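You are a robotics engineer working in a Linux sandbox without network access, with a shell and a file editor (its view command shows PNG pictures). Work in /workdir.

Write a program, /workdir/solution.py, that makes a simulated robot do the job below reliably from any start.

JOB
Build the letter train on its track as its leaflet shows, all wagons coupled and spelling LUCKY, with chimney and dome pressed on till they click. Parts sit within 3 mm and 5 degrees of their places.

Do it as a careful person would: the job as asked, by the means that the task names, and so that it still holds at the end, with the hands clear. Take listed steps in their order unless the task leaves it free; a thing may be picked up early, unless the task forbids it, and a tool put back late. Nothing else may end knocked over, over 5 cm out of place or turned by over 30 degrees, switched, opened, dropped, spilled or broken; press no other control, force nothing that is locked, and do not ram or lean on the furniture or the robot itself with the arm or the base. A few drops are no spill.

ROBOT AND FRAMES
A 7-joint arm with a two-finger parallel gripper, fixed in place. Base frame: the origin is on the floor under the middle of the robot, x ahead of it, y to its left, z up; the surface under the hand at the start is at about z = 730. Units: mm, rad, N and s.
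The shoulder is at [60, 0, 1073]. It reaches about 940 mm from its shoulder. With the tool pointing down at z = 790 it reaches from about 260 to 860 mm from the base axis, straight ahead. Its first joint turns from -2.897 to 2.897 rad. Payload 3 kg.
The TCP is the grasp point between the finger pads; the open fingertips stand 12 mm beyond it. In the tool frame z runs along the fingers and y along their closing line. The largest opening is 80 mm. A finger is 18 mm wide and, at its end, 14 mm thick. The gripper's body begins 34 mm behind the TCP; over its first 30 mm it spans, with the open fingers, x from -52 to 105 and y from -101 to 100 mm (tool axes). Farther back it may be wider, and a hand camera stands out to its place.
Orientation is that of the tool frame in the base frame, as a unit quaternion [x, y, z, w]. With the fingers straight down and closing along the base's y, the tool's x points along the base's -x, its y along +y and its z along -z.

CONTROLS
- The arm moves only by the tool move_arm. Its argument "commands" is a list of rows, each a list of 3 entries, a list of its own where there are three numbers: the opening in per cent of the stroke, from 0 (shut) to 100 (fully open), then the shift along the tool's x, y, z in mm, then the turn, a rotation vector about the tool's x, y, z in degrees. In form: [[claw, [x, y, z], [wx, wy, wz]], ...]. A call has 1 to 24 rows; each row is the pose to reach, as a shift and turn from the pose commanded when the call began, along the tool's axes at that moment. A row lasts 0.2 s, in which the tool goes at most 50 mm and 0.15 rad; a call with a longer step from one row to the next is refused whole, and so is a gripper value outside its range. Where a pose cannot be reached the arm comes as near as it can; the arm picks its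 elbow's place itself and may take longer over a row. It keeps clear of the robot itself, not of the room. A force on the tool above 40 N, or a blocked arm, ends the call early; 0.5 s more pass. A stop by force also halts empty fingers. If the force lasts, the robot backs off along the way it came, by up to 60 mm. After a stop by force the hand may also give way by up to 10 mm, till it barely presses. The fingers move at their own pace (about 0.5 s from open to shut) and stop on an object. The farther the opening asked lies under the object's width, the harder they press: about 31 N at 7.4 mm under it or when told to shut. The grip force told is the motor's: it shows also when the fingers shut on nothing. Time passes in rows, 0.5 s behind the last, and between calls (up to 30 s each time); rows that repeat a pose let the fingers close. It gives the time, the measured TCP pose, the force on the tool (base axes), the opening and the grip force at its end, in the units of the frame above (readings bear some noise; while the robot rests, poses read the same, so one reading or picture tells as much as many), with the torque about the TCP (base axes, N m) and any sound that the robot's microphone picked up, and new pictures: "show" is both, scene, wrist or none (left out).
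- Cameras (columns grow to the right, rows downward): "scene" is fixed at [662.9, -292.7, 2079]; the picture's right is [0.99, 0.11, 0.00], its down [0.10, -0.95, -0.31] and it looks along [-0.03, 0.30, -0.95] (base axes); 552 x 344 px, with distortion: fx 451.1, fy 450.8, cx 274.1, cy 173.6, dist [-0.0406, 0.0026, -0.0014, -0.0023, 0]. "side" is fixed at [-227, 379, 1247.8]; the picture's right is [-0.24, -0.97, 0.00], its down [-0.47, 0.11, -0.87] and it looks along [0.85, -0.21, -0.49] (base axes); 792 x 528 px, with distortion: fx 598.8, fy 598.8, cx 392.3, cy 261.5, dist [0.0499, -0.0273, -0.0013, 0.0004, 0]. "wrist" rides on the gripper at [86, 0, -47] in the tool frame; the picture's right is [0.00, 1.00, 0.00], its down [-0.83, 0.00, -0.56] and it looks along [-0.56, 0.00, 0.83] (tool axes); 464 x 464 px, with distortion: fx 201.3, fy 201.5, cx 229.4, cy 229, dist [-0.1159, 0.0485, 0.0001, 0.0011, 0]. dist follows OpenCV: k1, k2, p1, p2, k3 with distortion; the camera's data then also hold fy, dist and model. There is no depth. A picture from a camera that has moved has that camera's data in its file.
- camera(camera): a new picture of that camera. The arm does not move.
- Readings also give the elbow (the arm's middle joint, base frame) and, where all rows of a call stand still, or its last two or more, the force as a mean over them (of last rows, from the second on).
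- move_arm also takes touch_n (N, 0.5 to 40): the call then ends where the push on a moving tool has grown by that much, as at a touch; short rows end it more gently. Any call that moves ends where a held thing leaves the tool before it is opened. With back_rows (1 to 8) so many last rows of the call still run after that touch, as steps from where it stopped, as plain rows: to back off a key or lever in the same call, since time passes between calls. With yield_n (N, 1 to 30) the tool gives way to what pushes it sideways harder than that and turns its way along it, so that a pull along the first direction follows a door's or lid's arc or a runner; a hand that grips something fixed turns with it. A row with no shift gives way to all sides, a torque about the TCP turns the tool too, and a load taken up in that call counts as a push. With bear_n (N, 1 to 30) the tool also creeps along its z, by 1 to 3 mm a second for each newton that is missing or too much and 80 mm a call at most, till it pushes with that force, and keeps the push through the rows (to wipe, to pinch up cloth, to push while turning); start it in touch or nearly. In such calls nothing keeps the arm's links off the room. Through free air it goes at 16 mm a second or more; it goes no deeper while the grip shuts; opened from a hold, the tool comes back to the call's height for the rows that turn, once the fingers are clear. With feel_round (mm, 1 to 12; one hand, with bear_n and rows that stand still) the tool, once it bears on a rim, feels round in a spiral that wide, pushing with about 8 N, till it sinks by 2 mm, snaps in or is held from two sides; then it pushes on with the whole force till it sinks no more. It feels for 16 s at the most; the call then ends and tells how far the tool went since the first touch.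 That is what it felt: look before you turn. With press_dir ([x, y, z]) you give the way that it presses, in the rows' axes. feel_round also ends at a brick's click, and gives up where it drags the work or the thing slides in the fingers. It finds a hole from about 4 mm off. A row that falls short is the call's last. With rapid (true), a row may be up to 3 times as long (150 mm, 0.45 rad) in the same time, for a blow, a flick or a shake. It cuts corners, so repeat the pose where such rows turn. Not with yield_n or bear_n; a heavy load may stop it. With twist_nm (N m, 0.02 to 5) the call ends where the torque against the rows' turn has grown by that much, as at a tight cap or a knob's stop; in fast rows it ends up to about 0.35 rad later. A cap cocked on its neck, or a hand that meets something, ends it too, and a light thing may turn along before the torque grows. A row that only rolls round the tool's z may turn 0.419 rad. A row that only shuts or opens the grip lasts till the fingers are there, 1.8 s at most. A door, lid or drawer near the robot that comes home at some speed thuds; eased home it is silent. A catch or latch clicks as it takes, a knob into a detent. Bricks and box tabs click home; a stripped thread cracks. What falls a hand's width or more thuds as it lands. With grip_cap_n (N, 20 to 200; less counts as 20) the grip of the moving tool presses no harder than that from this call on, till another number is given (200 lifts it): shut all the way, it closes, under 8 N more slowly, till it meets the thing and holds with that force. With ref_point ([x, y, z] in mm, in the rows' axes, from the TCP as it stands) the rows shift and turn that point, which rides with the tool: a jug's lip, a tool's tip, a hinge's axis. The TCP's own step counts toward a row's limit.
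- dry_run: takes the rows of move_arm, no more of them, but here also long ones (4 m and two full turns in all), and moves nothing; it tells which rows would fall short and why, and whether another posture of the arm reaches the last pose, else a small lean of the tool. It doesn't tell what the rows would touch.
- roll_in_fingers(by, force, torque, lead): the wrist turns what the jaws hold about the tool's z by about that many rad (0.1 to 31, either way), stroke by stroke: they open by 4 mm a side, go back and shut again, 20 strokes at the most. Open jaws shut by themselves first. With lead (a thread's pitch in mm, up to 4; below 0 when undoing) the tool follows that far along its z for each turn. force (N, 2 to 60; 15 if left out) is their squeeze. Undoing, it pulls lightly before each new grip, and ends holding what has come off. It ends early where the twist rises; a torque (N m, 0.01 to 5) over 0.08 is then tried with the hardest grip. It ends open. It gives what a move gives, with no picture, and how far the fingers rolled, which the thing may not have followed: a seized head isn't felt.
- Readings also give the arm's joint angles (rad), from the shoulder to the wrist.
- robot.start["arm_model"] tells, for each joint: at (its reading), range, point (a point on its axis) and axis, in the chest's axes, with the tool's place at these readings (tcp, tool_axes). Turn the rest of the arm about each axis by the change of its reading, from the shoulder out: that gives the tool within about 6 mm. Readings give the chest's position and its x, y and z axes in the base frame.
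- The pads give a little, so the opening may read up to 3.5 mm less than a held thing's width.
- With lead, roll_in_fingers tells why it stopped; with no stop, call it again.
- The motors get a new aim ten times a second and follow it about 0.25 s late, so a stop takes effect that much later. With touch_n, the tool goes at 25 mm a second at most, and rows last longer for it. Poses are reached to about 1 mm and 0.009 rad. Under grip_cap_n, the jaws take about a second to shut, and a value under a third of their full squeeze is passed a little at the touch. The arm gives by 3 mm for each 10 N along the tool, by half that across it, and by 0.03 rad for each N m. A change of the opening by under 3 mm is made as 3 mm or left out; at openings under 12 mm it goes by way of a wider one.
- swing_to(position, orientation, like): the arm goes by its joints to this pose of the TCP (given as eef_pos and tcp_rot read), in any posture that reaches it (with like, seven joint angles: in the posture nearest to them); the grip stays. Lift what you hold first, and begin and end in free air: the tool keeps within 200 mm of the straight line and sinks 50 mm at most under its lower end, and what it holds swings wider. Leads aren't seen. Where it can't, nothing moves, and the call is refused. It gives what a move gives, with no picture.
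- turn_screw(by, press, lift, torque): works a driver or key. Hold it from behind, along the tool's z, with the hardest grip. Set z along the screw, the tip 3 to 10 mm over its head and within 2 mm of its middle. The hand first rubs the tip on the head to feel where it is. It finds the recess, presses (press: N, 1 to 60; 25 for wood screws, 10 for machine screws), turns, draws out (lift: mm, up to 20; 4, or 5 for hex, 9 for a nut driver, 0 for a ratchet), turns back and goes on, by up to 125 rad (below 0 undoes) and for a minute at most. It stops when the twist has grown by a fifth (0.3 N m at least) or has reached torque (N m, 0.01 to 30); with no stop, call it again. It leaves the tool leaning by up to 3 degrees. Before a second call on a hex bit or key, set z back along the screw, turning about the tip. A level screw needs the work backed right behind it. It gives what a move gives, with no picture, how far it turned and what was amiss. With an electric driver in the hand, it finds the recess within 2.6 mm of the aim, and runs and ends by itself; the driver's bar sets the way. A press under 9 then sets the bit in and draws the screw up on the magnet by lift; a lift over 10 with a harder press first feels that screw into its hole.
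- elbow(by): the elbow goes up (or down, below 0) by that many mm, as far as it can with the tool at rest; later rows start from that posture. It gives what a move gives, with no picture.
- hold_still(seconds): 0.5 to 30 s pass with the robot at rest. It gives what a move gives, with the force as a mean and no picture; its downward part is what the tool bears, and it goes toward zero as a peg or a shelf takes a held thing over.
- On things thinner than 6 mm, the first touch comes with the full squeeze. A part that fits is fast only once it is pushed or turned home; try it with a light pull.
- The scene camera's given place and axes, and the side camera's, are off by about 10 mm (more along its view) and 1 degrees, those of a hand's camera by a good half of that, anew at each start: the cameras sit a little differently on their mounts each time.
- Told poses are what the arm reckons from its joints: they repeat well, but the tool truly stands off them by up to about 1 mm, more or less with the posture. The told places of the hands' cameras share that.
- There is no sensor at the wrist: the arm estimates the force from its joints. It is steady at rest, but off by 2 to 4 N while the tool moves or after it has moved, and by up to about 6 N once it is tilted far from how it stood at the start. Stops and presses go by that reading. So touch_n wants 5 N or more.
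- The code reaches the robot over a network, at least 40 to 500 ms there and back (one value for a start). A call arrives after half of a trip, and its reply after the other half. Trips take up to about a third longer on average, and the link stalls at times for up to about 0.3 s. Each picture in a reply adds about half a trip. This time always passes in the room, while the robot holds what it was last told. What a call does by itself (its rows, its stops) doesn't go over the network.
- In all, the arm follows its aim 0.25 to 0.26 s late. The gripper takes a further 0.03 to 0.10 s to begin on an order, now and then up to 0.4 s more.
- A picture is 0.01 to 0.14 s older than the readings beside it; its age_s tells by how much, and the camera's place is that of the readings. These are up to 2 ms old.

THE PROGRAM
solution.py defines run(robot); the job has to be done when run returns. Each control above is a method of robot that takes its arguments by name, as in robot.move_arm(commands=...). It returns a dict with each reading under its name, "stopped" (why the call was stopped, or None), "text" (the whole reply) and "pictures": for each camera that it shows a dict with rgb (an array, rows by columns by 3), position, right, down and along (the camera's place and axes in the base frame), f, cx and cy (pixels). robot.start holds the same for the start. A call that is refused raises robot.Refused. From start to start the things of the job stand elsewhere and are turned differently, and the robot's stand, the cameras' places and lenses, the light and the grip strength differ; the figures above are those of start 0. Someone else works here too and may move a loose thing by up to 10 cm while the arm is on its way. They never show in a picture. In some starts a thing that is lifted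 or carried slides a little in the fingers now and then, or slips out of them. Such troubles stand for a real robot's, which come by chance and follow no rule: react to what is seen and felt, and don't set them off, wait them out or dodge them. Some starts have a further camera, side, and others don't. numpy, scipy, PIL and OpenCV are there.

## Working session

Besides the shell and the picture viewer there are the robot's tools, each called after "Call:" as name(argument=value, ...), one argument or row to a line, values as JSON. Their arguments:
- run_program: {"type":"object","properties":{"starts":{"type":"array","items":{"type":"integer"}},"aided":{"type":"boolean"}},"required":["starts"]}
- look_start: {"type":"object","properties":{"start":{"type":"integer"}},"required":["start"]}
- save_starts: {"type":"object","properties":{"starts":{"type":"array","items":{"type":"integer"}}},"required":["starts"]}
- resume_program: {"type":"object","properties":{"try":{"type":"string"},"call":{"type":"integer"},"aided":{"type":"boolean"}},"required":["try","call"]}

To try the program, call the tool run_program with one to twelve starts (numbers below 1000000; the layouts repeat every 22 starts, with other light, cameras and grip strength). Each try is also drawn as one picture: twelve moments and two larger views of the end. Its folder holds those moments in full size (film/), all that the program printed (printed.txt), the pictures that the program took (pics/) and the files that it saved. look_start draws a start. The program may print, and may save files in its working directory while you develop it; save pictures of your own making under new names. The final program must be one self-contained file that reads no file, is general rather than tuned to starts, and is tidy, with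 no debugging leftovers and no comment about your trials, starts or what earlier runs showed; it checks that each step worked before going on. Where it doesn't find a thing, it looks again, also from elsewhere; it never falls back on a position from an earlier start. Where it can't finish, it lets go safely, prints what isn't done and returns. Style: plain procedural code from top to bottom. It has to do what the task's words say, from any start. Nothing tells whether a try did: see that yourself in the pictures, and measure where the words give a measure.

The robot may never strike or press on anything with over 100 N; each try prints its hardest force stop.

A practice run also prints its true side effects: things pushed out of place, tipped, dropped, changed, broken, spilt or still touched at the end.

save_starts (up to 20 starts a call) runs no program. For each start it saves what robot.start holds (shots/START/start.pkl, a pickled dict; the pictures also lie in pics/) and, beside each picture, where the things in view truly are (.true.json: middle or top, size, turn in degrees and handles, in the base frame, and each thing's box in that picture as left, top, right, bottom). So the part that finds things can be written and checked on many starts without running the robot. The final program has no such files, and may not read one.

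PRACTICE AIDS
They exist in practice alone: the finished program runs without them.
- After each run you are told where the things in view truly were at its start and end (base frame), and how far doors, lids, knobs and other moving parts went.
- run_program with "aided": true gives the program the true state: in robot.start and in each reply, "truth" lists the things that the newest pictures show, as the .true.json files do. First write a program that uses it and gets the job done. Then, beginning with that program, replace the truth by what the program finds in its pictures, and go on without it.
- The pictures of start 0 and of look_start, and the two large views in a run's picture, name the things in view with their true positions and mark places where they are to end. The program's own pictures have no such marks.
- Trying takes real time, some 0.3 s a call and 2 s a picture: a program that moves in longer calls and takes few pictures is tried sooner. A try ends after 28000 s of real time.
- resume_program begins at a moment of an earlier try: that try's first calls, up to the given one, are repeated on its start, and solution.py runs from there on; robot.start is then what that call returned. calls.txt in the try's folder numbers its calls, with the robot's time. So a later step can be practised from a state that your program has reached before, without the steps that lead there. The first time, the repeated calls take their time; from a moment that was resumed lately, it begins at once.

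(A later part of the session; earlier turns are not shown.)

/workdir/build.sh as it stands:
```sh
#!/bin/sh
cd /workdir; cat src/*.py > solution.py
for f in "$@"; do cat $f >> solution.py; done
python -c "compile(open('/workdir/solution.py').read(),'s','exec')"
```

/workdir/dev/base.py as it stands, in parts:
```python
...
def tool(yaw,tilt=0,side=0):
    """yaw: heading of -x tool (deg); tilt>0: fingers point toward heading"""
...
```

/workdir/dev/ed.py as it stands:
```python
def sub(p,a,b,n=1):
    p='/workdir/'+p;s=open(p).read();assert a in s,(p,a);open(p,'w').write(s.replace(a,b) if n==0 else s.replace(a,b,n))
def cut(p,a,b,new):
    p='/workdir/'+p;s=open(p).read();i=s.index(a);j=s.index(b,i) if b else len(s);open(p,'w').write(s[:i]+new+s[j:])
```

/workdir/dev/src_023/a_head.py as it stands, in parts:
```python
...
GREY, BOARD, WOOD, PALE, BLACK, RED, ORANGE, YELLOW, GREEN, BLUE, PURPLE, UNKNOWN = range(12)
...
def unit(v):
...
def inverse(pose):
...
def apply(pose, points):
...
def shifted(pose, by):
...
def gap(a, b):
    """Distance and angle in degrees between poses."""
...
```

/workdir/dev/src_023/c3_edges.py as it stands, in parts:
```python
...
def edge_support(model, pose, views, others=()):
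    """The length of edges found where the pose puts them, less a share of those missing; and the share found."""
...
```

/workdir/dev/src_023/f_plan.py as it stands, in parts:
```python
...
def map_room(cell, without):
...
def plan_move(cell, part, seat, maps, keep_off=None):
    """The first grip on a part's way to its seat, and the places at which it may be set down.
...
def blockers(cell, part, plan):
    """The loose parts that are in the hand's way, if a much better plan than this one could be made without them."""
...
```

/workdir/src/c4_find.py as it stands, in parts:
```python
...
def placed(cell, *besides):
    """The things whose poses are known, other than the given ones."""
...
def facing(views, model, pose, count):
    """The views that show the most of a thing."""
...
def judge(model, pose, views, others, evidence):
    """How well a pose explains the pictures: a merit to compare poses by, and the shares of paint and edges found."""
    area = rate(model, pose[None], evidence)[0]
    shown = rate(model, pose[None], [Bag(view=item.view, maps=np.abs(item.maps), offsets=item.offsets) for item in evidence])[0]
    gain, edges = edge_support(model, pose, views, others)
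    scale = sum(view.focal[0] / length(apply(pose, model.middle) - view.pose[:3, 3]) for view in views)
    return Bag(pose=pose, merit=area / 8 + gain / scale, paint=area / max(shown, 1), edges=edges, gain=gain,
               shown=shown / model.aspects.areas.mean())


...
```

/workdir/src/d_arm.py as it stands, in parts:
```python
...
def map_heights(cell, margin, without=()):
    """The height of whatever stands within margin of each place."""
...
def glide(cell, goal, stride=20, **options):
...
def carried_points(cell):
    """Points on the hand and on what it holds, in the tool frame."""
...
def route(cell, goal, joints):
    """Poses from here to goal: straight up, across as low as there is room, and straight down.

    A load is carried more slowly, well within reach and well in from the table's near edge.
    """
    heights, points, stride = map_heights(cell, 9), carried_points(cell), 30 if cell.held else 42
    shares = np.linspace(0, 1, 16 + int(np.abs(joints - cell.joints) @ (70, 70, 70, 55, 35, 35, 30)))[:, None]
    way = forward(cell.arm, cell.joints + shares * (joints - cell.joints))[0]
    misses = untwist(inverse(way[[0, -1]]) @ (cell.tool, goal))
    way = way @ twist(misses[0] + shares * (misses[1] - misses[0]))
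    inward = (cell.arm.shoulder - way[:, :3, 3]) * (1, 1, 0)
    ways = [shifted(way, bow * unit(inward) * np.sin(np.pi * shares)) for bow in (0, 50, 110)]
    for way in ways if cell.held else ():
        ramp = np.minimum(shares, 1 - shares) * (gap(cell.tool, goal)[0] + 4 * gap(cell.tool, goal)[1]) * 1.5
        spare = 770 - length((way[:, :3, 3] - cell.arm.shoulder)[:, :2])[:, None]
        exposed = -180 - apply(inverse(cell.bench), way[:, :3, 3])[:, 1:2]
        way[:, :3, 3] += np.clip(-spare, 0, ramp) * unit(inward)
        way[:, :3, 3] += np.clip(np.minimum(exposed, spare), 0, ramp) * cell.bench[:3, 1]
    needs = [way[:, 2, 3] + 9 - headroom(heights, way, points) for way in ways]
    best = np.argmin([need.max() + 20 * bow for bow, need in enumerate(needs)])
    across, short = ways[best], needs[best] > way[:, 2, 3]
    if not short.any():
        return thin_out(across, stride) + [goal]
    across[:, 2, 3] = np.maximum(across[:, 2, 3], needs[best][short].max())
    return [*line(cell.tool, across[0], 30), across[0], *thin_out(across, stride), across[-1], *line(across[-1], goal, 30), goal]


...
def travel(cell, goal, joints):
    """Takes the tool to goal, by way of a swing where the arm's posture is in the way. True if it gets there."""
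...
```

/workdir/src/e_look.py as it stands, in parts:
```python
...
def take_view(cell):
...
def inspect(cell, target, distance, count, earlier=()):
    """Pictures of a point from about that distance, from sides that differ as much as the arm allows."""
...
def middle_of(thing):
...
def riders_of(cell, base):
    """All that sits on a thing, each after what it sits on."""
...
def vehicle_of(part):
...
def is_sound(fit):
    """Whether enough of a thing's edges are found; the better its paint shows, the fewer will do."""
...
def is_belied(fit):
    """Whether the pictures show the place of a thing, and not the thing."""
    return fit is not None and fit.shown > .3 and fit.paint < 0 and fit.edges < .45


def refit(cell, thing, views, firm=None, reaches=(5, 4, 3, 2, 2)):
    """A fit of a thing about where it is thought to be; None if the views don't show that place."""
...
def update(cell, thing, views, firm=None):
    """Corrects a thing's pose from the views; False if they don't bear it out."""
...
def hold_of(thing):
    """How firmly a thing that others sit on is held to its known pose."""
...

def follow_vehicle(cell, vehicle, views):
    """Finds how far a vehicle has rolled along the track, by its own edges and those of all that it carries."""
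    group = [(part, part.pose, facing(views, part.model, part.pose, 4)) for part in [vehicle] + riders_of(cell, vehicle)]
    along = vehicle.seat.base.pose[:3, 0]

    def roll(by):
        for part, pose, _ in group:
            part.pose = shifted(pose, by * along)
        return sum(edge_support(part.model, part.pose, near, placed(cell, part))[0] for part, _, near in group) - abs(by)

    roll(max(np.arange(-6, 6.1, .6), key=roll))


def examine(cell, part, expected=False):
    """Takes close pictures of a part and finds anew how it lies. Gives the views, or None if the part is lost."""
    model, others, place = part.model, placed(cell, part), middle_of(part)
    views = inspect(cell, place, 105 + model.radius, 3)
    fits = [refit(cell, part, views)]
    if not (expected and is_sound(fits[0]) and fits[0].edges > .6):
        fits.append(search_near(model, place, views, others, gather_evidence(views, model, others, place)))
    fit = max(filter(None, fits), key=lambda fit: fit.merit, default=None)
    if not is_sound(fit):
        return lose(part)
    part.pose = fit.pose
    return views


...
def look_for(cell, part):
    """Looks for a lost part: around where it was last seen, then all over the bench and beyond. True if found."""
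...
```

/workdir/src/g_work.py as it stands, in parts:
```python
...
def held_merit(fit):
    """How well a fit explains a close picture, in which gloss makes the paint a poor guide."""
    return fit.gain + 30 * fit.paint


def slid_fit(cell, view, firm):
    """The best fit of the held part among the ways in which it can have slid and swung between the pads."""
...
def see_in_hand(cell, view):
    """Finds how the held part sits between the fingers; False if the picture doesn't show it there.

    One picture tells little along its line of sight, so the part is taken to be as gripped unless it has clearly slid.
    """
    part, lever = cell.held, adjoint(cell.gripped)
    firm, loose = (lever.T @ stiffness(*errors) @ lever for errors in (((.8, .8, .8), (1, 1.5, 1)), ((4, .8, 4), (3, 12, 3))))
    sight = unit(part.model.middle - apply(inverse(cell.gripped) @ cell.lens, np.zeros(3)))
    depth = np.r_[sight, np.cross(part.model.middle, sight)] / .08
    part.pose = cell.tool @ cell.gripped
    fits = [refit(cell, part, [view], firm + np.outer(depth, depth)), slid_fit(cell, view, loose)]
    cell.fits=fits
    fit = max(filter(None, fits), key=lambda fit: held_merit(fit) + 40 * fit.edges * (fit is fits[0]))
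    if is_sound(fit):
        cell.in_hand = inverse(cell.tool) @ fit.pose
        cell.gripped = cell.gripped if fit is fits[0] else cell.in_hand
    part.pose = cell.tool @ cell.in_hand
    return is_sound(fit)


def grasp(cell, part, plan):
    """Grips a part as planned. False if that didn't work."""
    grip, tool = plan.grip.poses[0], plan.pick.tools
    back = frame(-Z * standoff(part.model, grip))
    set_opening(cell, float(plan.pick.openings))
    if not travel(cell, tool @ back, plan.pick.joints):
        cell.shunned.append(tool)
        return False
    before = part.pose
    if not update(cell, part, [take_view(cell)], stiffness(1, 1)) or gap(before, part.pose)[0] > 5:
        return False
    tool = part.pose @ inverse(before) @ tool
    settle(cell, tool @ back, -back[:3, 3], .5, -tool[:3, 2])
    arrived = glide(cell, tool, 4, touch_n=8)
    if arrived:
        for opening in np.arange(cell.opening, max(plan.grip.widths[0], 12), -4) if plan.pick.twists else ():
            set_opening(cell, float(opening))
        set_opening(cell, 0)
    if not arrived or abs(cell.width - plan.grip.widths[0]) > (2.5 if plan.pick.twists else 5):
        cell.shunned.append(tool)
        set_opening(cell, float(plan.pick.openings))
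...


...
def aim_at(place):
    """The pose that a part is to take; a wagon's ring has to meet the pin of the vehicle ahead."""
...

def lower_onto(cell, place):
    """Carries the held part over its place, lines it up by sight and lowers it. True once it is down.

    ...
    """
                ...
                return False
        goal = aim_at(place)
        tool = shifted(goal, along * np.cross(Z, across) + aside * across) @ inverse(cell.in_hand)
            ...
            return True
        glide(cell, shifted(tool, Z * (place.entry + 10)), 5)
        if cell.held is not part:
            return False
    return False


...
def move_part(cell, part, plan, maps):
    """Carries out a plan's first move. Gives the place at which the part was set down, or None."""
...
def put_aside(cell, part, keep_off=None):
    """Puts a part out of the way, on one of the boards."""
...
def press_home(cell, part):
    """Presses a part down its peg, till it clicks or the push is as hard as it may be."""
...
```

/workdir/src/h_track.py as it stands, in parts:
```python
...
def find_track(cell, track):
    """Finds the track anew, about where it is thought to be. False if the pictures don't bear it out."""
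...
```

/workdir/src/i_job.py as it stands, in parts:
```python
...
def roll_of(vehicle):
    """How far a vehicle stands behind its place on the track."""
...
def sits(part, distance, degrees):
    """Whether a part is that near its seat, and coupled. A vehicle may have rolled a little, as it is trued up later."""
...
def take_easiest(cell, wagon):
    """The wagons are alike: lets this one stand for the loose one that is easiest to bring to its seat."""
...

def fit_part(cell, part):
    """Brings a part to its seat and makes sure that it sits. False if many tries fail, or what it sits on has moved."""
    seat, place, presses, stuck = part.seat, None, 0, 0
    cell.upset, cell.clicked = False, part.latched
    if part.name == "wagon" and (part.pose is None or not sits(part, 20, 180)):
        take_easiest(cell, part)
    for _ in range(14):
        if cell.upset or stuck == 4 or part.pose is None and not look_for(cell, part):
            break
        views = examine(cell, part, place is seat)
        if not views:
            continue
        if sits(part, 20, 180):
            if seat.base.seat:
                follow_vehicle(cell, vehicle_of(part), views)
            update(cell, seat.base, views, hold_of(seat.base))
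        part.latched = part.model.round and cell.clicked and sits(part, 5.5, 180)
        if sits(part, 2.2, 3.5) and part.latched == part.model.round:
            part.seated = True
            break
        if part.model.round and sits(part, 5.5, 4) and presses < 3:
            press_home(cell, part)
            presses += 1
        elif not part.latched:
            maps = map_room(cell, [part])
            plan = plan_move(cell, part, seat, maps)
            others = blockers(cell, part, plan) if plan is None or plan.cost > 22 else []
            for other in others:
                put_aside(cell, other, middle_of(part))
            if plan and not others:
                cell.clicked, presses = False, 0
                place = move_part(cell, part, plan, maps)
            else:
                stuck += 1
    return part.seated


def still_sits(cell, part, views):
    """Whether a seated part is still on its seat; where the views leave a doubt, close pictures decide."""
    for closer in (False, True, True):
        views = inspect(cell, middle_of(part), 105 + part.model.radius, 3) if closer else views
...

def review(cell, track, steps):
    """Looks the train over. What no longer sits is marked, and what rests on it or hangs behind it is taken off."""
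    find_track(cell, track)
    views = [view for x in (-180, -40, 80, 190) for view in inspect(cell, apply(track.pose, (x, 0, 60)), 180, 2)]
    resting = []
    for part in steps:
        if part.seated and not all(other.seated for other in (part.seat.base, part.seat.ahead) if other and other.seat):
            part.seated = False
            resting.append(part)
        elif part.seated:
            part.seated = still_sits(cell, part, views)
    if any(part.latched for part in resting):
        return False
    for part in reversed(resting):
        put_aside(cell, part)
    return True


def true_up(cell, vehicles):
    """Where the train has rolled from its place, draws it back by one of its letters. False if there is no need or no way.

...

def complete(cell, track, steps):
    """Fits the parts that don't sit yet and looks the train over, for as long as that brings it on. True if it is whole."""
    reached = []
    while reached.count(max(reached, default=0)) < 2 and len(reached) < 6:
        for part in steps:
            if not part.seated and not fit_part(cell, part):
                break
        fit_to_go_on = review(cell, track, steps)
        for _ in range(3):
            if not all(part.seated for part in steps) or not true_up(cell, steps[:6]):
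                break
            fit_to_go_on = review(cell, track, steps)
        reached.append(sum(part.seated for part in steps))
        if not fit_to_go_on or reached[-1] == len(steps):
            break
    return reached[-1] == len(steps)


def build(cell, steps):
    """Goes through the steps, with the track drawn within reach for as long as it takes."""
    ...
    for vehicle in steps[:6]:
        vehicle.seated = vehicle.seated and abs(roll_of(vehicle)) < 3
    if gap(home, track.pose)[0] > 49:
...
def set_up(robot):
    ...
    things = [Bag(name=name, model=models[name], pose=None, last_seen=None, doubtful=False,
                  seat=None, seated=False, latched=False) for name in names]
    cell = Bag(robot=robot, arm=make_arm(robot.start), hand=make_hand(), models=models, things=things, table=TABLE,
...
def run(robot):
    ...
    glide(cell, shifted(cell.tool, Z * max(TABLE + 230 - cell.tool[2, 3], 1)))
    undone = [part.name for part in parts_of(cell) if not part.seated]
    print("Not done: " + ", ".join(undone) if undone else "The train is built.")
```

```bash
cd /workdir && python - <<'E'
import sys;sys.path.insert(0,'dev')
from ed import *
sub('src/g_work.py','return fit.gain + 30 * fit.paint','return fit.gain + 15 * max(fit.paint, 0)')
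cut('src/g_work.py','    fits = [refit(cell, part, [view], firm + np','def grasp','''    kept, slid = refit(cell, part, [view], firm + np.outer(depth, depth)), slid_fit(cell, view, loose)
    fit = kept if kept and held_merit(slid) < held_merit(kept) + 40 + max(kept.gain, 0) / 4 else slid
    seen = is_sound(slid) or is_sound(fit) or fit is kept and fit.edges > .42
    if seen:
        cell.in_hand = inverse(cell.tool) @ fit.pose
        cell.gripped = cell.gripped if fit is kept else cell.in_hand
    part.pose = cell.tool @ cell.in_hand
    return seen


''')
sub('src/c4_find.py','''    return Bag(pose=pose, merit=area / 8 + gain / scale, paint=area / max(shown, 1), edges=edges, gain=gain,
               shown''','''    return Bag(pose=pose, merit=area / 8 + gain / scale, paint=area / max(shown, 1), edges=edges, gain=gain,
               shown''')
E
cat src/f_plan.py; sed -n '60,$p' src/h_track.py
```

```text
# ---------------------------------------------------------------- grips and plans

BLIND = 60


def sample_grips(model):
    """Tool poses on a part at which both pads hold it, with the width held, the opening needed and a cost."""
    centre = model.middle * Z
    reach = 6 * int(length(model.corners - centre).max() / 6 + 3)
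    span = np.arange(-reach, reach + 1)
    cells, pad = grid(span, span), grid(np.arange(-8, 9), np.arange(-8, 9))
    off_grooves = (np.abs(pad) > 2).all(1)
    x, z = grid(span[12:-12:1 if model.round else 2], span[12:-12:1 if model.round else 2]).T.astype(int) + reach
    ceiling = np.interp(span - span[x, None], (-21, -20, 23, 24, 64, 65), (-40, -34, -34, -60, -60, -34))
    found = []
    for closing in (Y, Z, -Z) if model.round else (Y, -Y, X, -X, Z, -Z):
        along = Y if closing[2] else -Z
        down = np.c_[np.cross(closing, along), closing, along]
        origins = centre + cells @ down[:, ::2].T
        faces = np.array([100 - cast(model, origins + 100 * way, -way)[0].clip(0, 200) for way in (closing, -closing)])
        for pitch in turn(Y, np.arange(0, 1 if model.round and closing[2] else 360, 15)):
            source = np.clip(np.round(cells @ pitch[::2, ::2].T) + reach, 0, 2 * reach).astype(int)
            relief = faces[:, source @ (len(span), 1)].reshape(2, len(span), -1)
            inner, outer, shank, channel = (ndimage.maximum_filter(relief, (1, *size))
                                            for size in ((13, 13), (21, 21), (25, 29), (25, 1)))
            top, nearest = inner[:, x, z], np.where(relief[0] > -99, span, 999).min(1)
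            channel = np.maximum.accumulate(channel, 2)[:, x, z + 11]
            opening = top.sum(0) + 2 * (channel - top).max(0) + 9
            fits = ((outer[:, x, z] - top < .9) & (shank[:, x, np.maximum(z - 23, 0)] - top < 3.5)).all(0)
            fits &= (top.sum(0) > 8) & (opening < 79) & (nearest - span[z, None] > ceiling).all(1)
            under = relief[:, x[fits, None] + pad[:, 0].astype(int), z[fits, None] + pad[:, 1].astype(int)]
            touch = (under > top[:, fits, None] - .4).all(0)
            share = touch / np.maximum(touch.sum(1, keepdims=True), 1)
            middle = share @ pad
            spread = np.einsum("nk,ki,kj->nij", share, pad, pad) - middle[:, :, None] * middle[:, None]
            narrow, wide = np.sqrt(np.abs(np.linalg.eigvalsh(spread)) + 1e-6).T
            local = np.c_[span[x], (top[0] - top[1]) / 2, span[z]][fits]
            contact = centre + (local + np.insert(middle, 1, 0, 1)) @ (down @ pitch).T
            cost = 4 / wide + 2 / (narrow + 1) + length(middle) / 5 + length(contact[:, :2]) / 12 + contact[:, 2] / 60
            cost += 3 * (wide < 2.2) + np.where((touch & off_grooves).sum(1) > 2, 0, np.inf)
            poses = frame(centre + (local - 3 * Z) @ (down @ pitch).T, down @ pitch)
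            good = choice_of_grips(model, poses, opening[fits], cost)
            found.append((poses[good], top.sum(0)[fits][good], opening[fits][good], cost[good], 0 * good + len(found)))
    return Bag(**dict(zip(("poses", "widths", "openings", "costs", "kinds"), map(np.concatenate, zip(*found)))))


def floor_room(model, poses, openings):
    """For each way in which a part can lie or stand: how far the fingertips of each grip stay above the floor."""
    floors = np.vstack([model.rests, model.tilts, [np.eye(4)]]) @ model.twins[::12 if model.round else 1, None]
    tools = floors.reshape(-1, 1, 4, 4) @ poses
    return tools[..., 2, 3] + 12 * tools[..., 2, 2] - 9 * np.abs(tools[..., 2, 0]) - (openings / 2 + 14) * np.abs(tools[..., 2, 1])


def choice_of_grips(model, poses, openings, costs):
    """Of grips from one direction: a spread of the firm ones, and the firmest for each two ways that the part can lie."""
    order = np.argsort(costs)[:(costs < 10).sum()]
    firm = order[costs[order] < min(costs.min(initial=9) + 2, 6.5)]
    chosen = [firm[::1 + len(firm) // 50], order[::1 + len(order) // 15]]
    rooms = floor_room(model, poses[order], openings[order])
    for one, other in combinations([*(rooms > 2.2), *(rooms > 4)], 2):
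        chosen.append(order[one & other][:1])
    return np.unique(np.concatenate(chosen))


def some(grips, index):
    return Bag(**{key: values[index] for key, values in vars(grips).items()})


def sample_rests(model):
    """The ways in which a part lies still, as poses on the plane z = 0."""
    centre = np.average(model.skin.points, 0, model.skin.areas)
    tipped = turn(Z, np.arange(0, 360, 30)) @ turn(X, 14) @ -Z
    rests = np.zeros((0, 4, 4))
    faces = ConvexHull(model.corners - centre).equations
    for down in faces[np.argsort(-faces[:, 3]), :3]:
        rotation = Rotation.align_vectors(-Z, down)[0].as_matrix()
        points = (model.corners - centre) @ rotation.T
        height = -points[:, 2].min()
        known = (rests[:, 2, :3] @ model.twins[:, :3, :3] @ -down > .95).any()
        square = np.abs(down).max() > .9 and down[2] < .5
        if square and not known and ((points @ tipped.T).max(0) > height - .05).all():
            rests = np.concatenate([rests, frame(Z * height - rotation @ centre, rotation)[None]])
    return steadied(model, rests)


def sample_tilts(model):
    """Slanted poses from which a round part falls into one of its rests, and the number of that rest."""
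    centre = np.average(model.skin.points, 0, model.skin.areas)
    tilts, rests = np.zeros((0, 4, 4)), []
    for number, rest in enumerate(model.rests if model.round else ()):
        for way in (Y,) if rest[2, 2] > .9 else (Y, -Y):
            rotations = turn(way, np.arange(0, 56)) @ rest[:3, :3]
            heights = -(rotations @ (model.corners - centre).T)[:, 2].min(1)
            safe = int(.55 * heights.argmax())
            if safe > 10:
                tilts = np.vstack([tilts, [frame(Z * heights[safe] - rotations[safe] @ centre, rotations[safe])]])
                rests.append(number)
    return tilts, rests


def steadied(model, poses):
    """Spins a round part about its axis, so that its y is level."""
    spin = np.degrees(np.arctan2(poses[..., 2, 1], poses[..., 2, 0]))
    return poses @ frame(rotation=turn(Z, spin)) if model.round else poses


def finger_room(cell, heights, tools, openings, step):
    fingers = [tools @ frame(side * Y * openings[:, None] / 2, turn(Z, 90 - 90 * side)) for side in (1, -1)]
    return np.minimum(*(headroom(heights, finger, cell.hand.finger[::step]) for finger in fingers))


def hand_room(cell, heights, tools, openings, step=1):
    """How far the hand stays above the map in each pose; step thins out the points tested."""
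    return np.minimum(finger_room(cell, heights, tools, openings, step), headroom(heights, tools, cell.hand.body[::step]))


def failures_near(cell, tools):
    """For each tool pose: how often one much like it has failed."""
    distances, angles = gap(tools, np.reshape(cell.shunned, (-1, 1, 4, 4)))
    return ((distances < 25) & (angles < 22)).sum(0)


def rate_grips(cell, model, poses, grips, maps, rough=False):
    """For each pose of a part and each grip: the best way for the arm to be there, and its cost (inf if none)."""
    twins = model.twins[::6 if rough and model.round else 1]
    tools = (steadied(model, poses)[:, None] @ twins)[:, None] @ grips.poses[:, None]
    shape, tools = tools.shape[:3], tools.reshape(-1, 4, 4)
    widths, openings = (np.broadcast_to(values[:, None], shape).ravel() for values in (grips.widths, grips.openings))
    lean = np.degrees(np.arccos(np.clip(-tools[:, 2, 2], -1, 1)))
    index = np.flatnonzero((lean < 77) & (np.abs(tools[:, 2, 1]) < .75))
    for back, spread, step in ((0, openings, 23), (0, widths, 1), (0, openings, 1), (15, openings, 3),
                               (35, openings, 3), (55, openings, 3)):
        index = index[hand_room(cell, maps.tight, tools[index] @ frame(-back * Z), spread[index], step) > 1.2]
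    costs, joints = np.full(len(tools), np.inf), np.zeros((len(tools), 7))
    joints[index], strain = solve_joints(cell.arm, tools[index])
    index, strain = index[np.isfinite(strain)], strain[np.isfinite(strain)]
    room = hand_room(cell, maps.wide, tools[index], openings[index], 2)
    costs[index] = strain + (lean[index] / 40) ** 2 + np.clip(4 - room, 0, 6) / 4
    wrists = forward(cell.arm, joints[index])[2]
    costs[index[wrists[:, 2] < maps.coarse[map_cells(wrists)] + 70]] = np.inf
    costs[index] += 4 * failures_near(cell, tools[index])
    best = costs.reshape(shape).argmin(2) + np.arange(shape[0] * shape[1]).reshape(shape[:2]) * shape[2]
    return Bag(costs=costs[best], tools=tools[best], joints=joints[best])


def map_room(cell, without):
    tight, wide = map_heights(cell, 2, without), map_heights(cell, 6, without)
    return Bag(tight=tight, wide=wide, coarse=cv2.dilate(wide, np.ones((101, 101))))


def make_place(base, offset, entry=0, ahead=None, proud=0, settles=None):
    """A pose on a base. A part is lowered in by entry, may couple to the one ahead, and is let go proud of the pose."""
    return Bag(base=base, offset=offset, entry=entry, ahead=ahead, proud=proud, settles=settles)


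def parking_places(cell, part):
    """Places at which a part could be put down for a while: the boards' free slots, and their near edges.

    At an edge the hand can lean low, because it hangs out over the table. Each place names the one it settles in.
    """
    model, places = part.model, []
    tight, wide = map_heights(cell, 8, [part]), map_heights(cell, 26, [part])
    for board in (thing for thing in placed(cell) if thing.model.paint == BOARD):
        top, half = board.pose[2, 3] + BOARD_TOP, board.model.high[0] - model.radius - 8
        for (number, rest), heading in product(enumerate(model.rests), frame(rotation=turn(Z, np.arange(0, 360, 30)))):
            poses = heading @ np.vstack([[rest], model.tilts[np.equal(model.tilted, number)]])
            corners = apply(poses[0], model.corners)
            y = board.model.low[1] + 7 + 5 * model.round - corners[corners[:, 2] < 1, 1].min()
            spots = frame(grid(np.linspace(-half, half, 9), [y], [BOARD_TOP]))
            spots = spots[tight[map_cells(apply(board.pose @ spots @ poses[0], model.probes.points))].max(1) < top + 3]
            for spot in spots[np.unique(np.linspace(0, len(spots) - 1, min(len(spots), 3 - model.round)).astype(int))]:
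                places += [make_place(board, offset, settles=len(places)) for offset in spot @ poses]
        for (x, size), heading in product(board.model.slots, (0, 180)):
            if size == model.tenon and wide[map_cells(apply(board.pose, (x, 51, 0)))] < top + 3:
                places.append(make_place(board, frame((x, 51, BOARD_TOP), turn(Z, heading)), 10, settles=len(places)))
    return places


def poses_of(places):
    return np.array([shifted(place.base.pose @ place.offset, Z * place.proud) for place in places])


def rate_picks(cell, part, grips, maps, twists):
    """Like rate_grips for a part as it lies, but also for grips that turn it a little as the fingers close."""
    middle = apply(part.pose, part.model.middle)
    poses = frame(middle, turn(Z, np.array(twists))) @ frame(-middle) @ part.pose
    ways = []
    for degrees, pose in zip(twists, poses):
        wider = some(grips, slice(None))
        wider.openings = np.minimum(grips.openings + abs(degrees) * .8, 80)
        way = some(rate_grips(cell, part.model, pose[None], wider, maps), 0)
        way.openings, way.twists = wider.openings, degrees + 0 * wider.openings
        if degrees:
            index = np.flatnonzero(np.isfinite(way.costs))
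            x, y, z = np.moveaxis(apply(inverse(way.tools[index]) @ part.pose, part.model.probes.points), -1, 0)
            struck = ((np.abs(x) < 13) & (z < 15) & (np.abs(y) > way.openings[index, None] / 2 - 4)) | (z < -31)
            way.costs[index] += np.where(struck.any(1), np.inf, 4 + (degrees / 8) ** 2)
        ways.append(way)
    best = np.argmin([way.costs for way in ways], 0), np.arange(len(grips.costs))
    return Bag(**{key: np.array([vars(way)[key] for way in ways])[best] for key in vars(ways[0])})


def shortlist(model, usable):
    """For each direction of the hand and each two situations, the best grip that would do in both."""
    grips = model.grips
    order, chosen = np.argsort(grips.costs), []
    for first, second in combinations([*usable, *(floor_room(model, grips.poses, grips.openings) > 2.2)], 2):
        both = order[(first & second)[order]]
        chosen.append(both[np.unique(grips.kinds[both], return_index=True)[1]])
    return np.unique(np.concatenate(chosen))


def direct_costs(cell, part, seat, maps):
    """For each grip: how the part would be picked, and the cost of taking it on to its seat."""
    grips = grips_of(part.model)
    onward = rate_grips(cell, part.model, poses_of([seat]), grips, maps).costs[0] if seat else grips.costs + np.inf
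    return rate_picks(cell, part, grips, maps, (0,)), onward


def plan_move(cell, part, seat, maps, keep_off=None):
    """The first grip on a part's way to its seat, and the places at which it may be set down.

    Where one grip can't take it there, the way leads over the boards, where the part is gripped anew.
    If there is no such way either, the plan is a blind one: to take the part into the open, however it then lies.
    Without a seat, the part is just put out of the way, far from the point keep_off.
    """
    model, places = part.model, [seat] if seat else []
    pick, onward = direct_costs(cell, part, seat, maps)
    grips, remaining = model.grips, np.zeros(len(places))
    if (pick.costs + grips.costs + onward).min() > 9:
        if not model.round and pick.costs.min() > 6:
            pick = rate_picks(cell, part, grips, maps, (0, -8, 8, -16, 16, -24, 24))
        parkings = parking_places(cell, part)
        if parkings and np.isfinite(pick.costs).any():
            index = shortlist(model, [np.isfinite(pick.costs), np.isfinite(onward)])
            there = rate_grips(cell, model, poses_of(parkings), some(grips, index), maps, rough=True).costs
            ahead = np.array([np.inf if seat else 3 - place.entry / 4 for place in parkings])
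            if keep_off is not None:
                ahead[length(poses_of(parkings)[:, :3, 3] - keep_off) < 220] = np.inf
            for _ in range(4):
                if seat:
                    leaving = 3 + (there + (grips.costs + onward)[index]).min(1, initial=np.inf)
                    ahead = np.minimum(ahead, leaving[[place.settles for place in parkings]])
                onward[index] = np.minimum(onward[index], (there + ahead[:, None]).min(0))
            places, remaining = places + parkings, np.r_[remaining, ahead]
    total = pick.costs + grips.costs + np.minimum(onward, BLIND)
    best = total.argmin()
    if np.isfinite(total[best]):
        return Bag(grip=some(grips, [best]), pick=some(pick, best), cost=total[best], places=places, remaining=remaining)


def blockers(cell, part, plan):
    """The loose parts that are in the hand's way, if a much better plan than this one could be made without them."""
    loose = [other for other in parts_of(cell) if other.pose is not None and not other.seated and other is not part]
    maps, limit = map_room(cell, [part] + loose), plan.cost - 10 if plan else np.inf
    plan = plan_move(cell, part, part.seat, maps)
    if plan is None or plan.cost > limit:
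        return []
    place, ends = choose_place(cell, part, plan, plan.grip, maps), [plan.pick.tools]
    if place and place.asked is part.seat:
        ends.append(place.base.pose @ place.offset @ plan.grip.poses[0])
    tools = np.vstack([np.array(ends) @ frame(-back * Z) for back in (0, 25, 55)])
    points = np.vstack([hand_points(cell, plan.pick.openings), apply(inverse(plan.grip.poses[0]), part.model.probes.points)])
    hand = apply(tools, points).reshape(-1, 3)

    def touched(other):
        outline = apply(other.pose, other.model.probes.points)
        return (outline[:, 2] + 3 > np.array([hand[near, 2].min(initial=np.inf) for near in
                                              KDTree(hand[:, :2]).query_ball_point(outline[:, :2], 7)])).any()
    return list(filter(touched, loose))


def choose_place(cell, part, plan, grip, maps):
    """The best of a plan's places for a part held in this grip, with the tool's pose and the joints for it."""
    if not plan.places:
        return None
    ways = rate_grips(cell, part.model, poses_of(plan.places), grip, maps)
    best = (ways.costs[:, 0] + np.minimum(plan.remaining, BLIND)).argmin()
    if np.isfinite(ways.costs[best, 0]):
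        place, way = plan.places[best], some(ways, (best, 0))
        offset = inverse(place.base.pose) @ way.tools @ inverse(grip.poses[0])
        return Bag(base=place.base, offset=offset, entry=place.entry, joints=way.joints, asked=place)


def grips_of(model):
    if model.grips is None:
        model.rests = sample_rests(model)
        model.tilts, model.tilted = sample_tilts(model)
        model.grips = sample_grips(model)
    return model.grips




def push_track(cell, track, shift):
    """Pushes the track, and finds it again. False if that couldn't be done."""
    push, along = plan_push(cell, track, shift), track.pose[:3, :3] @ unit(shift)
    if push is None or not travel(cell, shifted(push.tools[0], Z * 30), push.joints):
        return False
    start, end = push.tools
    set_opening(cell, push.opening)
    settle(cell, shifted(start, Z * 18), 0 * Z, .7)
    if glide(cell, start, 3, touch_n=7):
        glide(cell, shifted(start, 10 * along), 1)
        glide(cell, end, 3, touch_n=16)
        moved = along * max((cell.tool - start)[:3, 3] @ along - 7, 0)
        for thing in [track] + riders_of(cell, track):
            thing.pose = shifted(thing.pose, moved)
        glide(cell, shifted(cell.tool, -7 * along), 3)
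    glide(cell, shifted(cell.tool, Z * 40), 8)
    return find_track(cell, track)


def plan_drag(cell, track, end, by):
    """How the fingers pinch the buffer or the end stop to swing that end of the track sideways, or None."""
    handle, pivot = TRACK_HANDLES[end], frame(TRACK_HANDLES[1 - end])
    degrees = np.degrees(by / (handle[0] - pivot[0, 3])) * np.linspace(0, 1, 2 + int(abs(by) / 2))
    poses = track.pose @ pivot @ frame(rotation=turn(Z, degrees)) @ inverse(pivot)
    y, lean, spin = grid(np.arange(-20, 21, 10), np.arange(-45, 46, 2.5), (90, 270)).T
    tips = handle + np.c_[0 * y, y, 9 * np.abs(np.sin(np.radians(lean)))]
    grips = frame(tips, turn(X, lean) @ turn(Y, 180) @ turn(Z, spin)) @ frame(-12 * Z)
    heights, costs = map_heights(cell, 4, [track]), np.abs(lean) / 10 + np.abs(y) / 40
    for pose in poses[[-1, 0]]:
        joints, strain = solve_joints(cell.arm, pose @ grips)
        costs = costs + np.where(hand_room(cell, heights, pose @ grips, 26 + 0 * y) > 3, strain, np.inf)
    if np.isfinite(costs.min()):
        return Bag(tools=poses @ grips[costs.argmin()], joints=joints[costs.argmin()], result=poses[-1])


def drag_end(cell, track, end, by):
    """Drags one end of the empty track sideways, and finds the track again. False if that couldn't be done."""
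    drag = plan_drag(cell, track, end, by)
    if drag is None or not travel(cell, shifted(drag.tools[0], Z * 35), drag.joints):
        return False
    set_opening(cell, 26)
    settle(cell, shifted(drag.tools[0], Z * 22), 0 * Z, .7)
    if glide(cell, drag.tools[0], 3, touch_n=7):
        set_opening(cell, 0)
        if cell.width > 8 and follow(cell, drag.tools, touch_n=16):
            track.pose = drag.result
        set_opening(cell, 26)
    glide(cell, shifted(cell.tool, Z * 40), 8)
    return find_track(cell, track)


def needed_shift(cell, track):
    """The least shift of the track, in its own frame, that brings the whole train well within the arm's reach."""
    shifts = grid(np.arange(-240, 241, 10), np.arange(-40, 41, 5), [0])
    poses = track.pose @ frame(shifts)
    ends = apply(poses, [(-200, 0, 0), (212, 0, 0)])
    beyond = np.maximum(length((ends - cell.arm.shoulder)[..., :2]) - 800, 0)
    costs = beyond.sum(1) + np.abs(shifts) @ (.1, .6, 0) + 25 * (shifts != 0).sum(1)
    furniture = map_heights(cell, 10, [track] + parts_of(cell))
    costs[(headroom(furniture, poses, track.model.probes.points) < -5) & shifts.any(1)] = np.inf
    return shifts[costs.argmin()]


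def in_the_way(cell, track, shift):
    """The loose parts that the track would meet."""
    low, high = track.model.low + np.minimum(shift, 0) - 10, track.model.high + np.maximum(shift, 0) + 10
    loose = [part for part in parts_of(cell) if part.pose is not None and not part.seated]
    outlines = [apply(inverse(track.pose) @ part.pose, part.model.probes.points) for part in loose]
    return [part for part, points in zip(loose, outlines) if ((points > low) & (points < high))[:, :2].all(1).any()]


def move_track(cell, track, goal):
    """Brings the track to about that pose, after clearing its way. With a train on it, it is only moved lengthwise."""
    for _ in range(8):
        misses = (apply(inverse(track.pose) @ goal, TRACK_HANDLES) - TRACK_HANDLES) * (1, not riders_of(cell, track), 0)
        end = np.abs(misses[:, 1]).argmax()
        if abs(misses[end, 0]) < 12 and abs(misses[end, 1]) < 7:
            return
        for part in in_the_way(cell, track, misses[end]):
            put_aside(cell, part)
        if abs(misses[end, 0]) < 12:
            done = drag_end(cell, track, end, misses[end, 1])
        else:
            done = push_track(cell, track, misses[end] * X)
        if not done and not find_track(cell, track):
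            return
```

```bash
cd /workdir && awk '/^== chimney #1651/,/^== dome/' runs/026_start129/log.txt | grep -av 'settle\|travel' | cut -c1-170 | awk 'NR<48 || /==|REVIEW/'; echo; for s in 125 128 130 131 134 135 143; do echo $s; awk '/^== chimney/,/^== dome/' runs/026_start$s/log.txt | awk '/press_home/,/examine/' | cut -c1-130 | grep -av 'settle\|travel\|examine'; done
```

```text
== chimney #1651 t2965 real 3575
  examine chimney #1651
    refit chimney pic376x3 m76 p0.70 s0.91 e0.61 [-0.28 -0.03 -0.17] [-0.1  0.2 14.8]
   -> True [234.2 388.5 755.6] up [-0.92  0.37  0.14] [-0.28 -0.03 -0.17] [-0.1  0.2 14.8]
  plan chimney cost 6.3 y[0. 1. 0.] z[-0.87  0.   -0.5 ] at[ 9.4  0.  14.2] w14.8 o27 tw0 lean 22 q[ 1.08  0.4   0.01  2.46  0.72  0.55 -2.62] places 1 1.7s
  pick #1657
    refit chimney pic377x1 m99 p0.85 s0.67 e0.94 [-0.12  0.04 -0.29] [0.1 0.2 0. ]
    #1667 t3001 move_arm z765.1 F[0.9 0.4 2.3] w27.2  
   -> True width 14.0 for 14.8
    refit chimney pic378x1 m40 p0.91 s0.33 e0.96 [-0.03  0.47  0.01] [-0.1  0.3 -0.2]
    refit chimney pic378x1 m40 p0.90 s0.33 e0.97 [0.42 0.2  0.41] [-0.7 -0.6 -0.8]
  in hand True [ 0.05 -0.48  0.01] [ 0.1 -0.3 -0.2]
  place boiler [-18.   0.  41.] up[-0.  0.  1.] lean 56 q[ 1.28  1.05 -0.01  1.12 -0.56  1.8  -0.58]
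  lower #1670
      refit chimney pic379x1 m13 p0.35 s0.02 e0.71 [-0.06  0.25  0.01] [-0.   0.3 -0.1]
      refit chimney pic379x1 m16 p0.35 s0.02 e0.79 [-0.07  0.06  1.33] [-0.4  0.8 -0.2]
    in hand True [-0.02  0.23 -0.02] [-0.  -0.   0.1]
    refit boiler pic379x1 m110 p0.94 s0.36 e0.38 [-0.52  1.09 -0.12] [-0.1  0.  -0.7]
    #1675 t3016 move_arm z836.4 F[-0.1 -2.2  6.5] w13.9  
   -> True [-0.02  0.3   0.24] [-0.   0.1  0.2]
  let_go #1675
  examine chimney #1677
    refit chimney pic382x3 m-4 p0.24 s0.57 e0.25 [ 1.28 -0.3  -0.84] [ 2.3 -3.6  6.5]
   -> True [360.9 534.9 831.5] up [0.23 0.05 0.97] [ 1.91  0.12 -3.87] [ 5.1 -9.7 23.8]
  rolled chassis by 0.0 to -2.2 1.2s
  refit boiler pic382x3 m156 p0.90 s0.59 e0.34 [-0.64  0.02 -1.  ] [0.4 0.4 0.4]
  press_home #1685
    #1689 t3046 move_arm z857.5 F[1.4 0.4 2.4] w50.0 stopped in row 7: the force on the tool changed by as much a 
    #1690 t3047 move_arm z857.2 F[ 1.6 -0.3  6.6] w50.0  
    #1691 t3048 move_arm z856.6 F[ 1.3 -0.5 11. ] w50.0  
    #1692 t3049 move_arm z855.2 F[ 0.6 -0.7 14.6] w49.9  heard: snap
  examine chimney #1694
    refit chimney pic385x3 m-12 p0.35 s0.52 e0.16 [ 0.53 -0.71 -0.98] [-2.5  0.4  3.9]
   -> True [358.5 537.3 828.3] up [ 0. -0.  1.] [-0.83 -0.79 -3.51] [ 10.7  11.5 106.1]
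  rolled chassis by 0.0 to -2.2 1.2s
  refit boiler pic385x3 m150 p0.89 s0.57 e0.34 [-0.93  0.17 -1.2 ] [-0.5  0.4 -0.3]
  press_home #1701
    #1705 t3074 move_arm z856.3 F[0.4 0.  3.7] w50.0 stopped in row 6: the force on the tool changed by as much a 
  examine chimney #1707
    refit chimney pic388x3 m54 p0.35 s0.71 e0.68 [-0.08 -0.08  0.09] [ 0.1 -0.  -3.6]
   -> True [358.5 537.4 828.4] up [ 0. -0.  1.] [-0.08 -0.08  0.09] [ 0.1 -0.  -3.6]
  rolled chassis by 0.0 to -2.2 1.2s
  refit boiler pic388x3 m141 p0.86 s0.66 e0.26 [-0.65  0.06 -0.9 ] [ 0.7 -0.2 -0. ]
  press_home #1714
    #1718 t3097 move_arm z856.5 F[ 0.4 -0.5  3.6] w50.0 stopped in row 7: the force on the tool changed by as much a 
  examine chimney #1720
    refit chimney pic391x3 m63 p0.78 s0.53 e0.67 [-0.19  0.1   0.04] [-0.1  0.   5.8]
== FAILED
REVIEW chassis [-1.8 -1.3  1. ] | wagon [-1.3  0.  -0.3] | wagon [-0.6 -0.1 -0.2] | wagon [-0.6  0.1 -0.2] | wagon [-0.6  0.5 -0.3] | wagon [-0.1  0.3 -0.4] | boiler [-1.
== chimney #1808 t3281 real 3835
== done [ 0.06 -0.24 -0.01] [   0.9    1.4 -145.1]
== dome #1816 t3305 real 3849

125
  press_home #366
    #370 t704 move_arm z857.8 F[-0.4  1.2  2.1] w50.2 stopped in row 6: the force on the tool changed by as much a 
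    #371 t704 move_arm z857.3 F[-0.9  0.2  6.7] w50.2  
    #372 t705 move_arm z856.8 F[-0.2  0.5 10. ] w50.2  
    #373 t706 move_arm z855.7 F[-0.4  0.2 12.3] w50.2  heard: snap
128
  press_home #406
    #410 t816 move_arm z858.1 F[ 0.5 -0.6  1. ] w49.9 stopped in row 5: the force on the tool changed by as much a 
    #412 t818 move_arm z857.4 F[-1.2  0.   7.1] w50.2  
    #413 t819 move_arm z857.1 F[-0.5 -0.5 10.3] w49.9  
    #414 t820 move_arm z856.6 F[-0.6 -0.6 13.5] w50.2  
    #415 t820 move_arm z856.3 F[-1.  -0.8 15.3] w50.2  
    #416 t821 move_arm z855.6 F[-0.3 -0.1 18.7] w50.2  heard: snap
130
  press_home #390
    #394 t800 move_arm z857.1 F[0.4 0.  1.6] w50.0 stopped in row 6: the force on the tool changed by as much a 
    #395 t801 move_arm z856.7 F[ 0.1 -0.2  6.1] w50.0  
    #396 t802 move_arm z856.5 F[-0.5 -0.4  9.5] w50.0  
    #397 t803 move_arm z856.1 F[-0.7 -1.9 13.3] w50.0  
    #398 t804 move_arm z855.0 F[-1.4 -0.8 14.7] w50.0  heard: snap
131
  press_home #372
    #378 t826 move_arm z857.6 F[0.6 0.1 2.2] w50.0 stopped in row 7: the force on the tool changed by as much a 
    #380 t828 move_arm z856.7 F[0.4 0.3 8.5] w50.0  
    #381 t829 move_arm z856.4 F[-0.9 -0.1 10.9] w50.0  
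    #382 t830 move_arm z855.8 F[-0.4  1.1 14.1] w50.0  
    #383 t831 move_arm z855.1 F[-0.6  1.2 15.9] w50.0  heard: snap
134
  press_home #366
    #370 t785 move_arm z857.6 F[0.9 0.7 0.4] w50.0 stopped in row 7: the force on the tool changed by as much a 
    #372 t787 move_arm z856.7 F[-0.4 -0.7  8.4] w50.0  
    #373 t788 move_arm z856.4 F[-0.4 -1.  11.9] w50.0  
    #374 t788 move_arm z856.0 F[-0.5 -1.4 16.1] w50.0  
    #375 t789 move_arm z855.1 F[-1.4 -1.1 18.8] w50.0  heard: snap
135
  press_home #417
    #421 t894 move_arm z857.3 F[ 1.8 -1.9  2.2] w50.0 stopped in row 7: the force on the tool changed by as much a 
    #423 t896 move_arm z856.8 F[ 0.3 -1.3 10. ] w50.2  
    #424 t897 move_arm z856.5 F[ 0.6 -2.6 14. ] w50.2  
    #425 t898 move_arm z856.2 F[ 0.7 -1.9 17.3] w50.2  
    #426 t899 move_arm z855.9 F[ 0.9 -3.  20.4] w50.2  
    #427 t900 move_arm z855.0 F[ 1.  -5.1 24.4] w50.2  heard: snap
143
  press_home #537
    #541 t1060 move_arm z856.9 F[-1.3 -0.2  0.9] w50.0 stopped in row 7: the force on the tool changed by as much a 
    #543 t1062 move_arm z856.2 F[-1.2 -0.9  6.3] w50.0  
    #544 t1063 move_arm z855.9 F[-1.6 -1.   9.7] w50.2  
    #545 t1064 move_arm z855.8 F[-1.9 -0.4 11.7] w50.0  
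    #546 t1064 move_arm z854.6 F[-1.2 -0.7 13.7] w50.2  heard: snap
```

```bash
cd /workdir && python - <<'E'
import sys;sys.path.insert(0,'dev')
from ed import *
sub('src/d_arm.py','''    A load is carried more slowly, well within reach and well in from the table's near edge.
    """
    heights, points, stride = map_heights(cell, 9), carried_points(cell), 30 if cell.held else 42
''','''    A load is carried more slowly, with room to slide, well within reach and well in from the table's near edge.
    """
    heights, points = map_heights(cell, 9), carried_points(cell)
    stride, room = (30, 20) if cell.held else (42, 9)
''')
sub('src/d_arm.py','needs = [way[:, 2, 3] + 9 - headroom','needs = [way[:, 2, 3] + room - headroom')
cut('src/g_work.py','def lower_onto','        goal = aim_at(place)','''def holds_fast(cell, view):
    """Whether the held part shows in the picture much as it did before."""
    before = cell.in_hand
    return see_in_hand(cell, view) and gap(before, cell.in_hand)[0] < 4 and gap(before, cell.in_hand)[1] < 8


def lower_onto(cell, place):
    """Carries the held part over its place, lines it up by sight and lowers it. True once it is down.

    Where it lands on a rim, it is raised and tried a little to one side.
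    """
    part, ahead = cell.held, place.asked.ahead
    hover = shifted(aim_at(place) @ inverse(cell.in_hand), Z * (place.entry + 14))
    if not travel(cell, shifted(hover, Z * 14), place.joints) or not holds_fast(cell, take_view(cell)):
        return False
    glide(cell, hover, 7)
    across = unit(cell.tool[:3, 1] * (1, 1, 0))
    for along, aside in ((0, 0), (0, 0), (1.4, 0), (-1.4, 0), (0, 1.2), (0, -1.2), (2.8, 0), (-2.8, 0)):
        view = take_view(cell)
        if cell.held is not part or not holds_fast(cell, view):
            return False
        for guide in filter(None, (place.base, ahead)):
            fit = refit(cell, guide, [view], hold_of(guide))
            guide.pose = fit.pose if is_sound(fit) else guide.pose
            if is_belied(fit) and guide.model.paint != BOARD:
                cell.upset = True
                return False
''')
sub('src/g_work.py','''        glide(cell, shifted(tool, Z * (place.entry + 10)), 5)
        if cell.held is not part:
            return False
    return False
''','''        glide(cell, shifted(tool, Z * (place.entry + 10)), 5)
    cell.upset |= place.asked is part.seat
    return False
''')
sub('src/e_look.py','return fit is not None and fit.shown > .3 and fit.paint < 0 and fit.edges < .45',
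 'return fit is not None and fit.paint < 0 and (fit.shown > .3 and fit.edges < .45 or fit.shown > .15 and fit.edges < .3)')
cut('src/e_look.py','def follow_vehicle','def examine','''def follow_vehicle(cell, vehicle, views):
    """Finds how far a vehicle has rolled along the track, by its own edges and those of all that it carries.

    They are taken to sit as last seen, or exactly as they should if the pictures agree better with that.
    """
    parts, along = [vehicle] + riders_of(cell, vehicle), vehicle.seat.base.pose[:3, 0]
    nearby = [facing(views, part.model, part.pose, 4) for part in parts]

    def roll(way):
        poses, by = way
        for part, pose in zip(parts, poses):
            part.pose = shifted(pose, by * along)
        return sum(edge_support(part.model, part.pose, near, placed(cell, part))[0] for part, near in zip(parts, nearby)) - abs(by)

    roll(max(product(([part.pose for part in parts], list(map(home_of, parts))), np.arange(-6, 6.1, .6)), key=roll))


''')
cut('src/i_job.py','def fit_part','def still_sits','''def fit_part(cell, part):
    """Brings a part to its seat and makes sure that it sits. False if the tries fail, or what it sits on has moved."""
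    seat, place, presses, stuck, tries = part.seat, None, 0, 0, 0
    cell.upset, cell.clicked = False, part.latched
    if part.name == "wagon" and (part.pose is None or not sits(part, 20, 180)):
        take_easiest(cell, part)
    for _ in range(14):
        if cell.upset or stuck == 4 or part.pose is None and not look_for(cell, part):
            break
        views = examine(cell, part, place is seat)
        if not views:
            continue
        if sits(part, 20, 180):
            if seat.base.seat:
                follow_vehicle(cell, vehicle_of(part), views)
            update(cell, seat.base, views, hold_of(seat.base))
        part.latched = part.model.round and cell.clicked and sits(part, 5.5, 180)
        part.seated = part.latched if part.model.round else sits(part, 2.2, 3.5)
        if part.seated:
            break
        if part.model.round and sits(part, 5.5, 4) and presses < 3:
            press_home(cell, part)
            presses += 1
        elif tries == 2:
            break
        else:
            maps = map_room(cell, [part])
            plan = plan_move(cell, part, seat, maps)
            others = blockers(cell, part, plan) if plan is None or plan.cost > 22 else []
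            for other in others:
                put_aside(cell, other, middle_of(part))
            if plan and not others:
                cell.clicked, presses = False, 0
                place = move_part(cell, part, plan, maps)
                tries += place is seat
            else:
                stuck += 1
    return part.seated


''')
sub('src/i_job.py','''        elif part.seated:
            part.seated = still_sits''','''        elif part.seated and not part.latched:
            part.seated = still_sits''')
sub('src/i_job.py','while reached.count(max(reached, default=0)) < 2 and len(reached) < 6:','while reached.count(max(reached, default=0)) < 4 and len(reached) < 12:')
E
grep -n "product" src/a_head.py; grep -n "^def home_of" -A3 src/e_look.py
```

```text
7:from itertools import combinations, product
56:def home_of(thing):
57-    """Where a thing belongs, counted from the track as it lies."""
58-    return home_of(thing.seat.base) @ thing.seat.offset if thing.seat else thing.pose
59-
```

```bash
cd /workdir && python - <<'E'
import sys;sys.path.insert(0,'dev')
from ed import *
cut('src/i_job.py','def review','def true_up','''def review(cell, track, steps):
    """Looks the train over. What no longer sits is marked, and what rests on it or hangs behind it is taken off.

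    What carries a part that has clicked on can't be taken apart, and is left as it is.
    """
    find_track(cell, track)
    views = [view for x in (-180, -40, 80, 190) for view in inspect(cell, apply(track.pose, (x, 0, 60)), 180, 2)]
    resting = []
    for part in steps:
        if part.seated and not all(other.seated for other in (part.seat.base, part.seat.ahead) if other and other.seat):
            part.seated = False
            resting.append(part)
        elif part.seated and not part.latched:
            part.askew = not still_sits(cell, part, views)
            part.seated = not part.askew or any(rider.latched for rider in riders_of(cell, part))
    for part in reversed(resting):
        put_aside(cell, part)


''')
cut('src/i_job.py','def complete','def build','''def complete(cell, track, steps):
    """Fits the parts that don't sit yet and looks the train over, for as long as that brings it on. True if it is whole."""
    reached = []
    while len(steps) not in reached and reached.count(max(reached, default=0)) < 4 and len(reached) < 12:
        for part in steps:
            if not part.seated and not fit_part(cell, part):
                break
        review(cell, track, steps)
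        for _ in range(3):
            if not all(part.seated for part in steps) or not true_up(cell, steps[:6]):
                break
            review(cell, track, steps)
        reached.append(sum(part.seated for part in steps))
    return len(steps) in reached


''')
sub('src/i_job.py','vehicle.seated = vehicle.seated and abs(roll_of(vehicle)) < 3','vehicle.askew |= vehicle.seated and abs(roll_of(vehicle)) > 3')
sub('src/i_job.py','seat=None, seated=False, latched=False)','seat=None, seated=False, latched=False, askew=False)')
sub('src/i_job.py','if not part.seated]\n    print','if part.askew or not part.seated]\n    print')
E
./build.sh dev/z_dev.py
```

```text
(no output)
```

```bash
cd /workdir && ls runs/026_start134 runs/026_start134/film; head -c 600 runs/026_start134/printed.txt; tail -3 runs/026_start134/calls.txt; free -m
```

```text
runs/026_start134:
calls.txt
cell.pkl
film
film.png
log.txt
pics
printed.txt
shots.pkl
solution.py

runs/026_start134/film:
00_0s.png
01_67s.png
02_144s.png
03_219s.png
04_324s.png
05_478s.png
06_626s.png
07_807s.png
08_956s.png
09_1104s.png
10_1273s.png
11_1390s.png
The train is built.
670 1389.4 s move_arm
671 1389.6 s camera
672 1390.0 s camera
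               total        used        free      shared  buff/cache   available
Mem:            3984         358        3282          13         593        3626
Swap:              0           0           0
```

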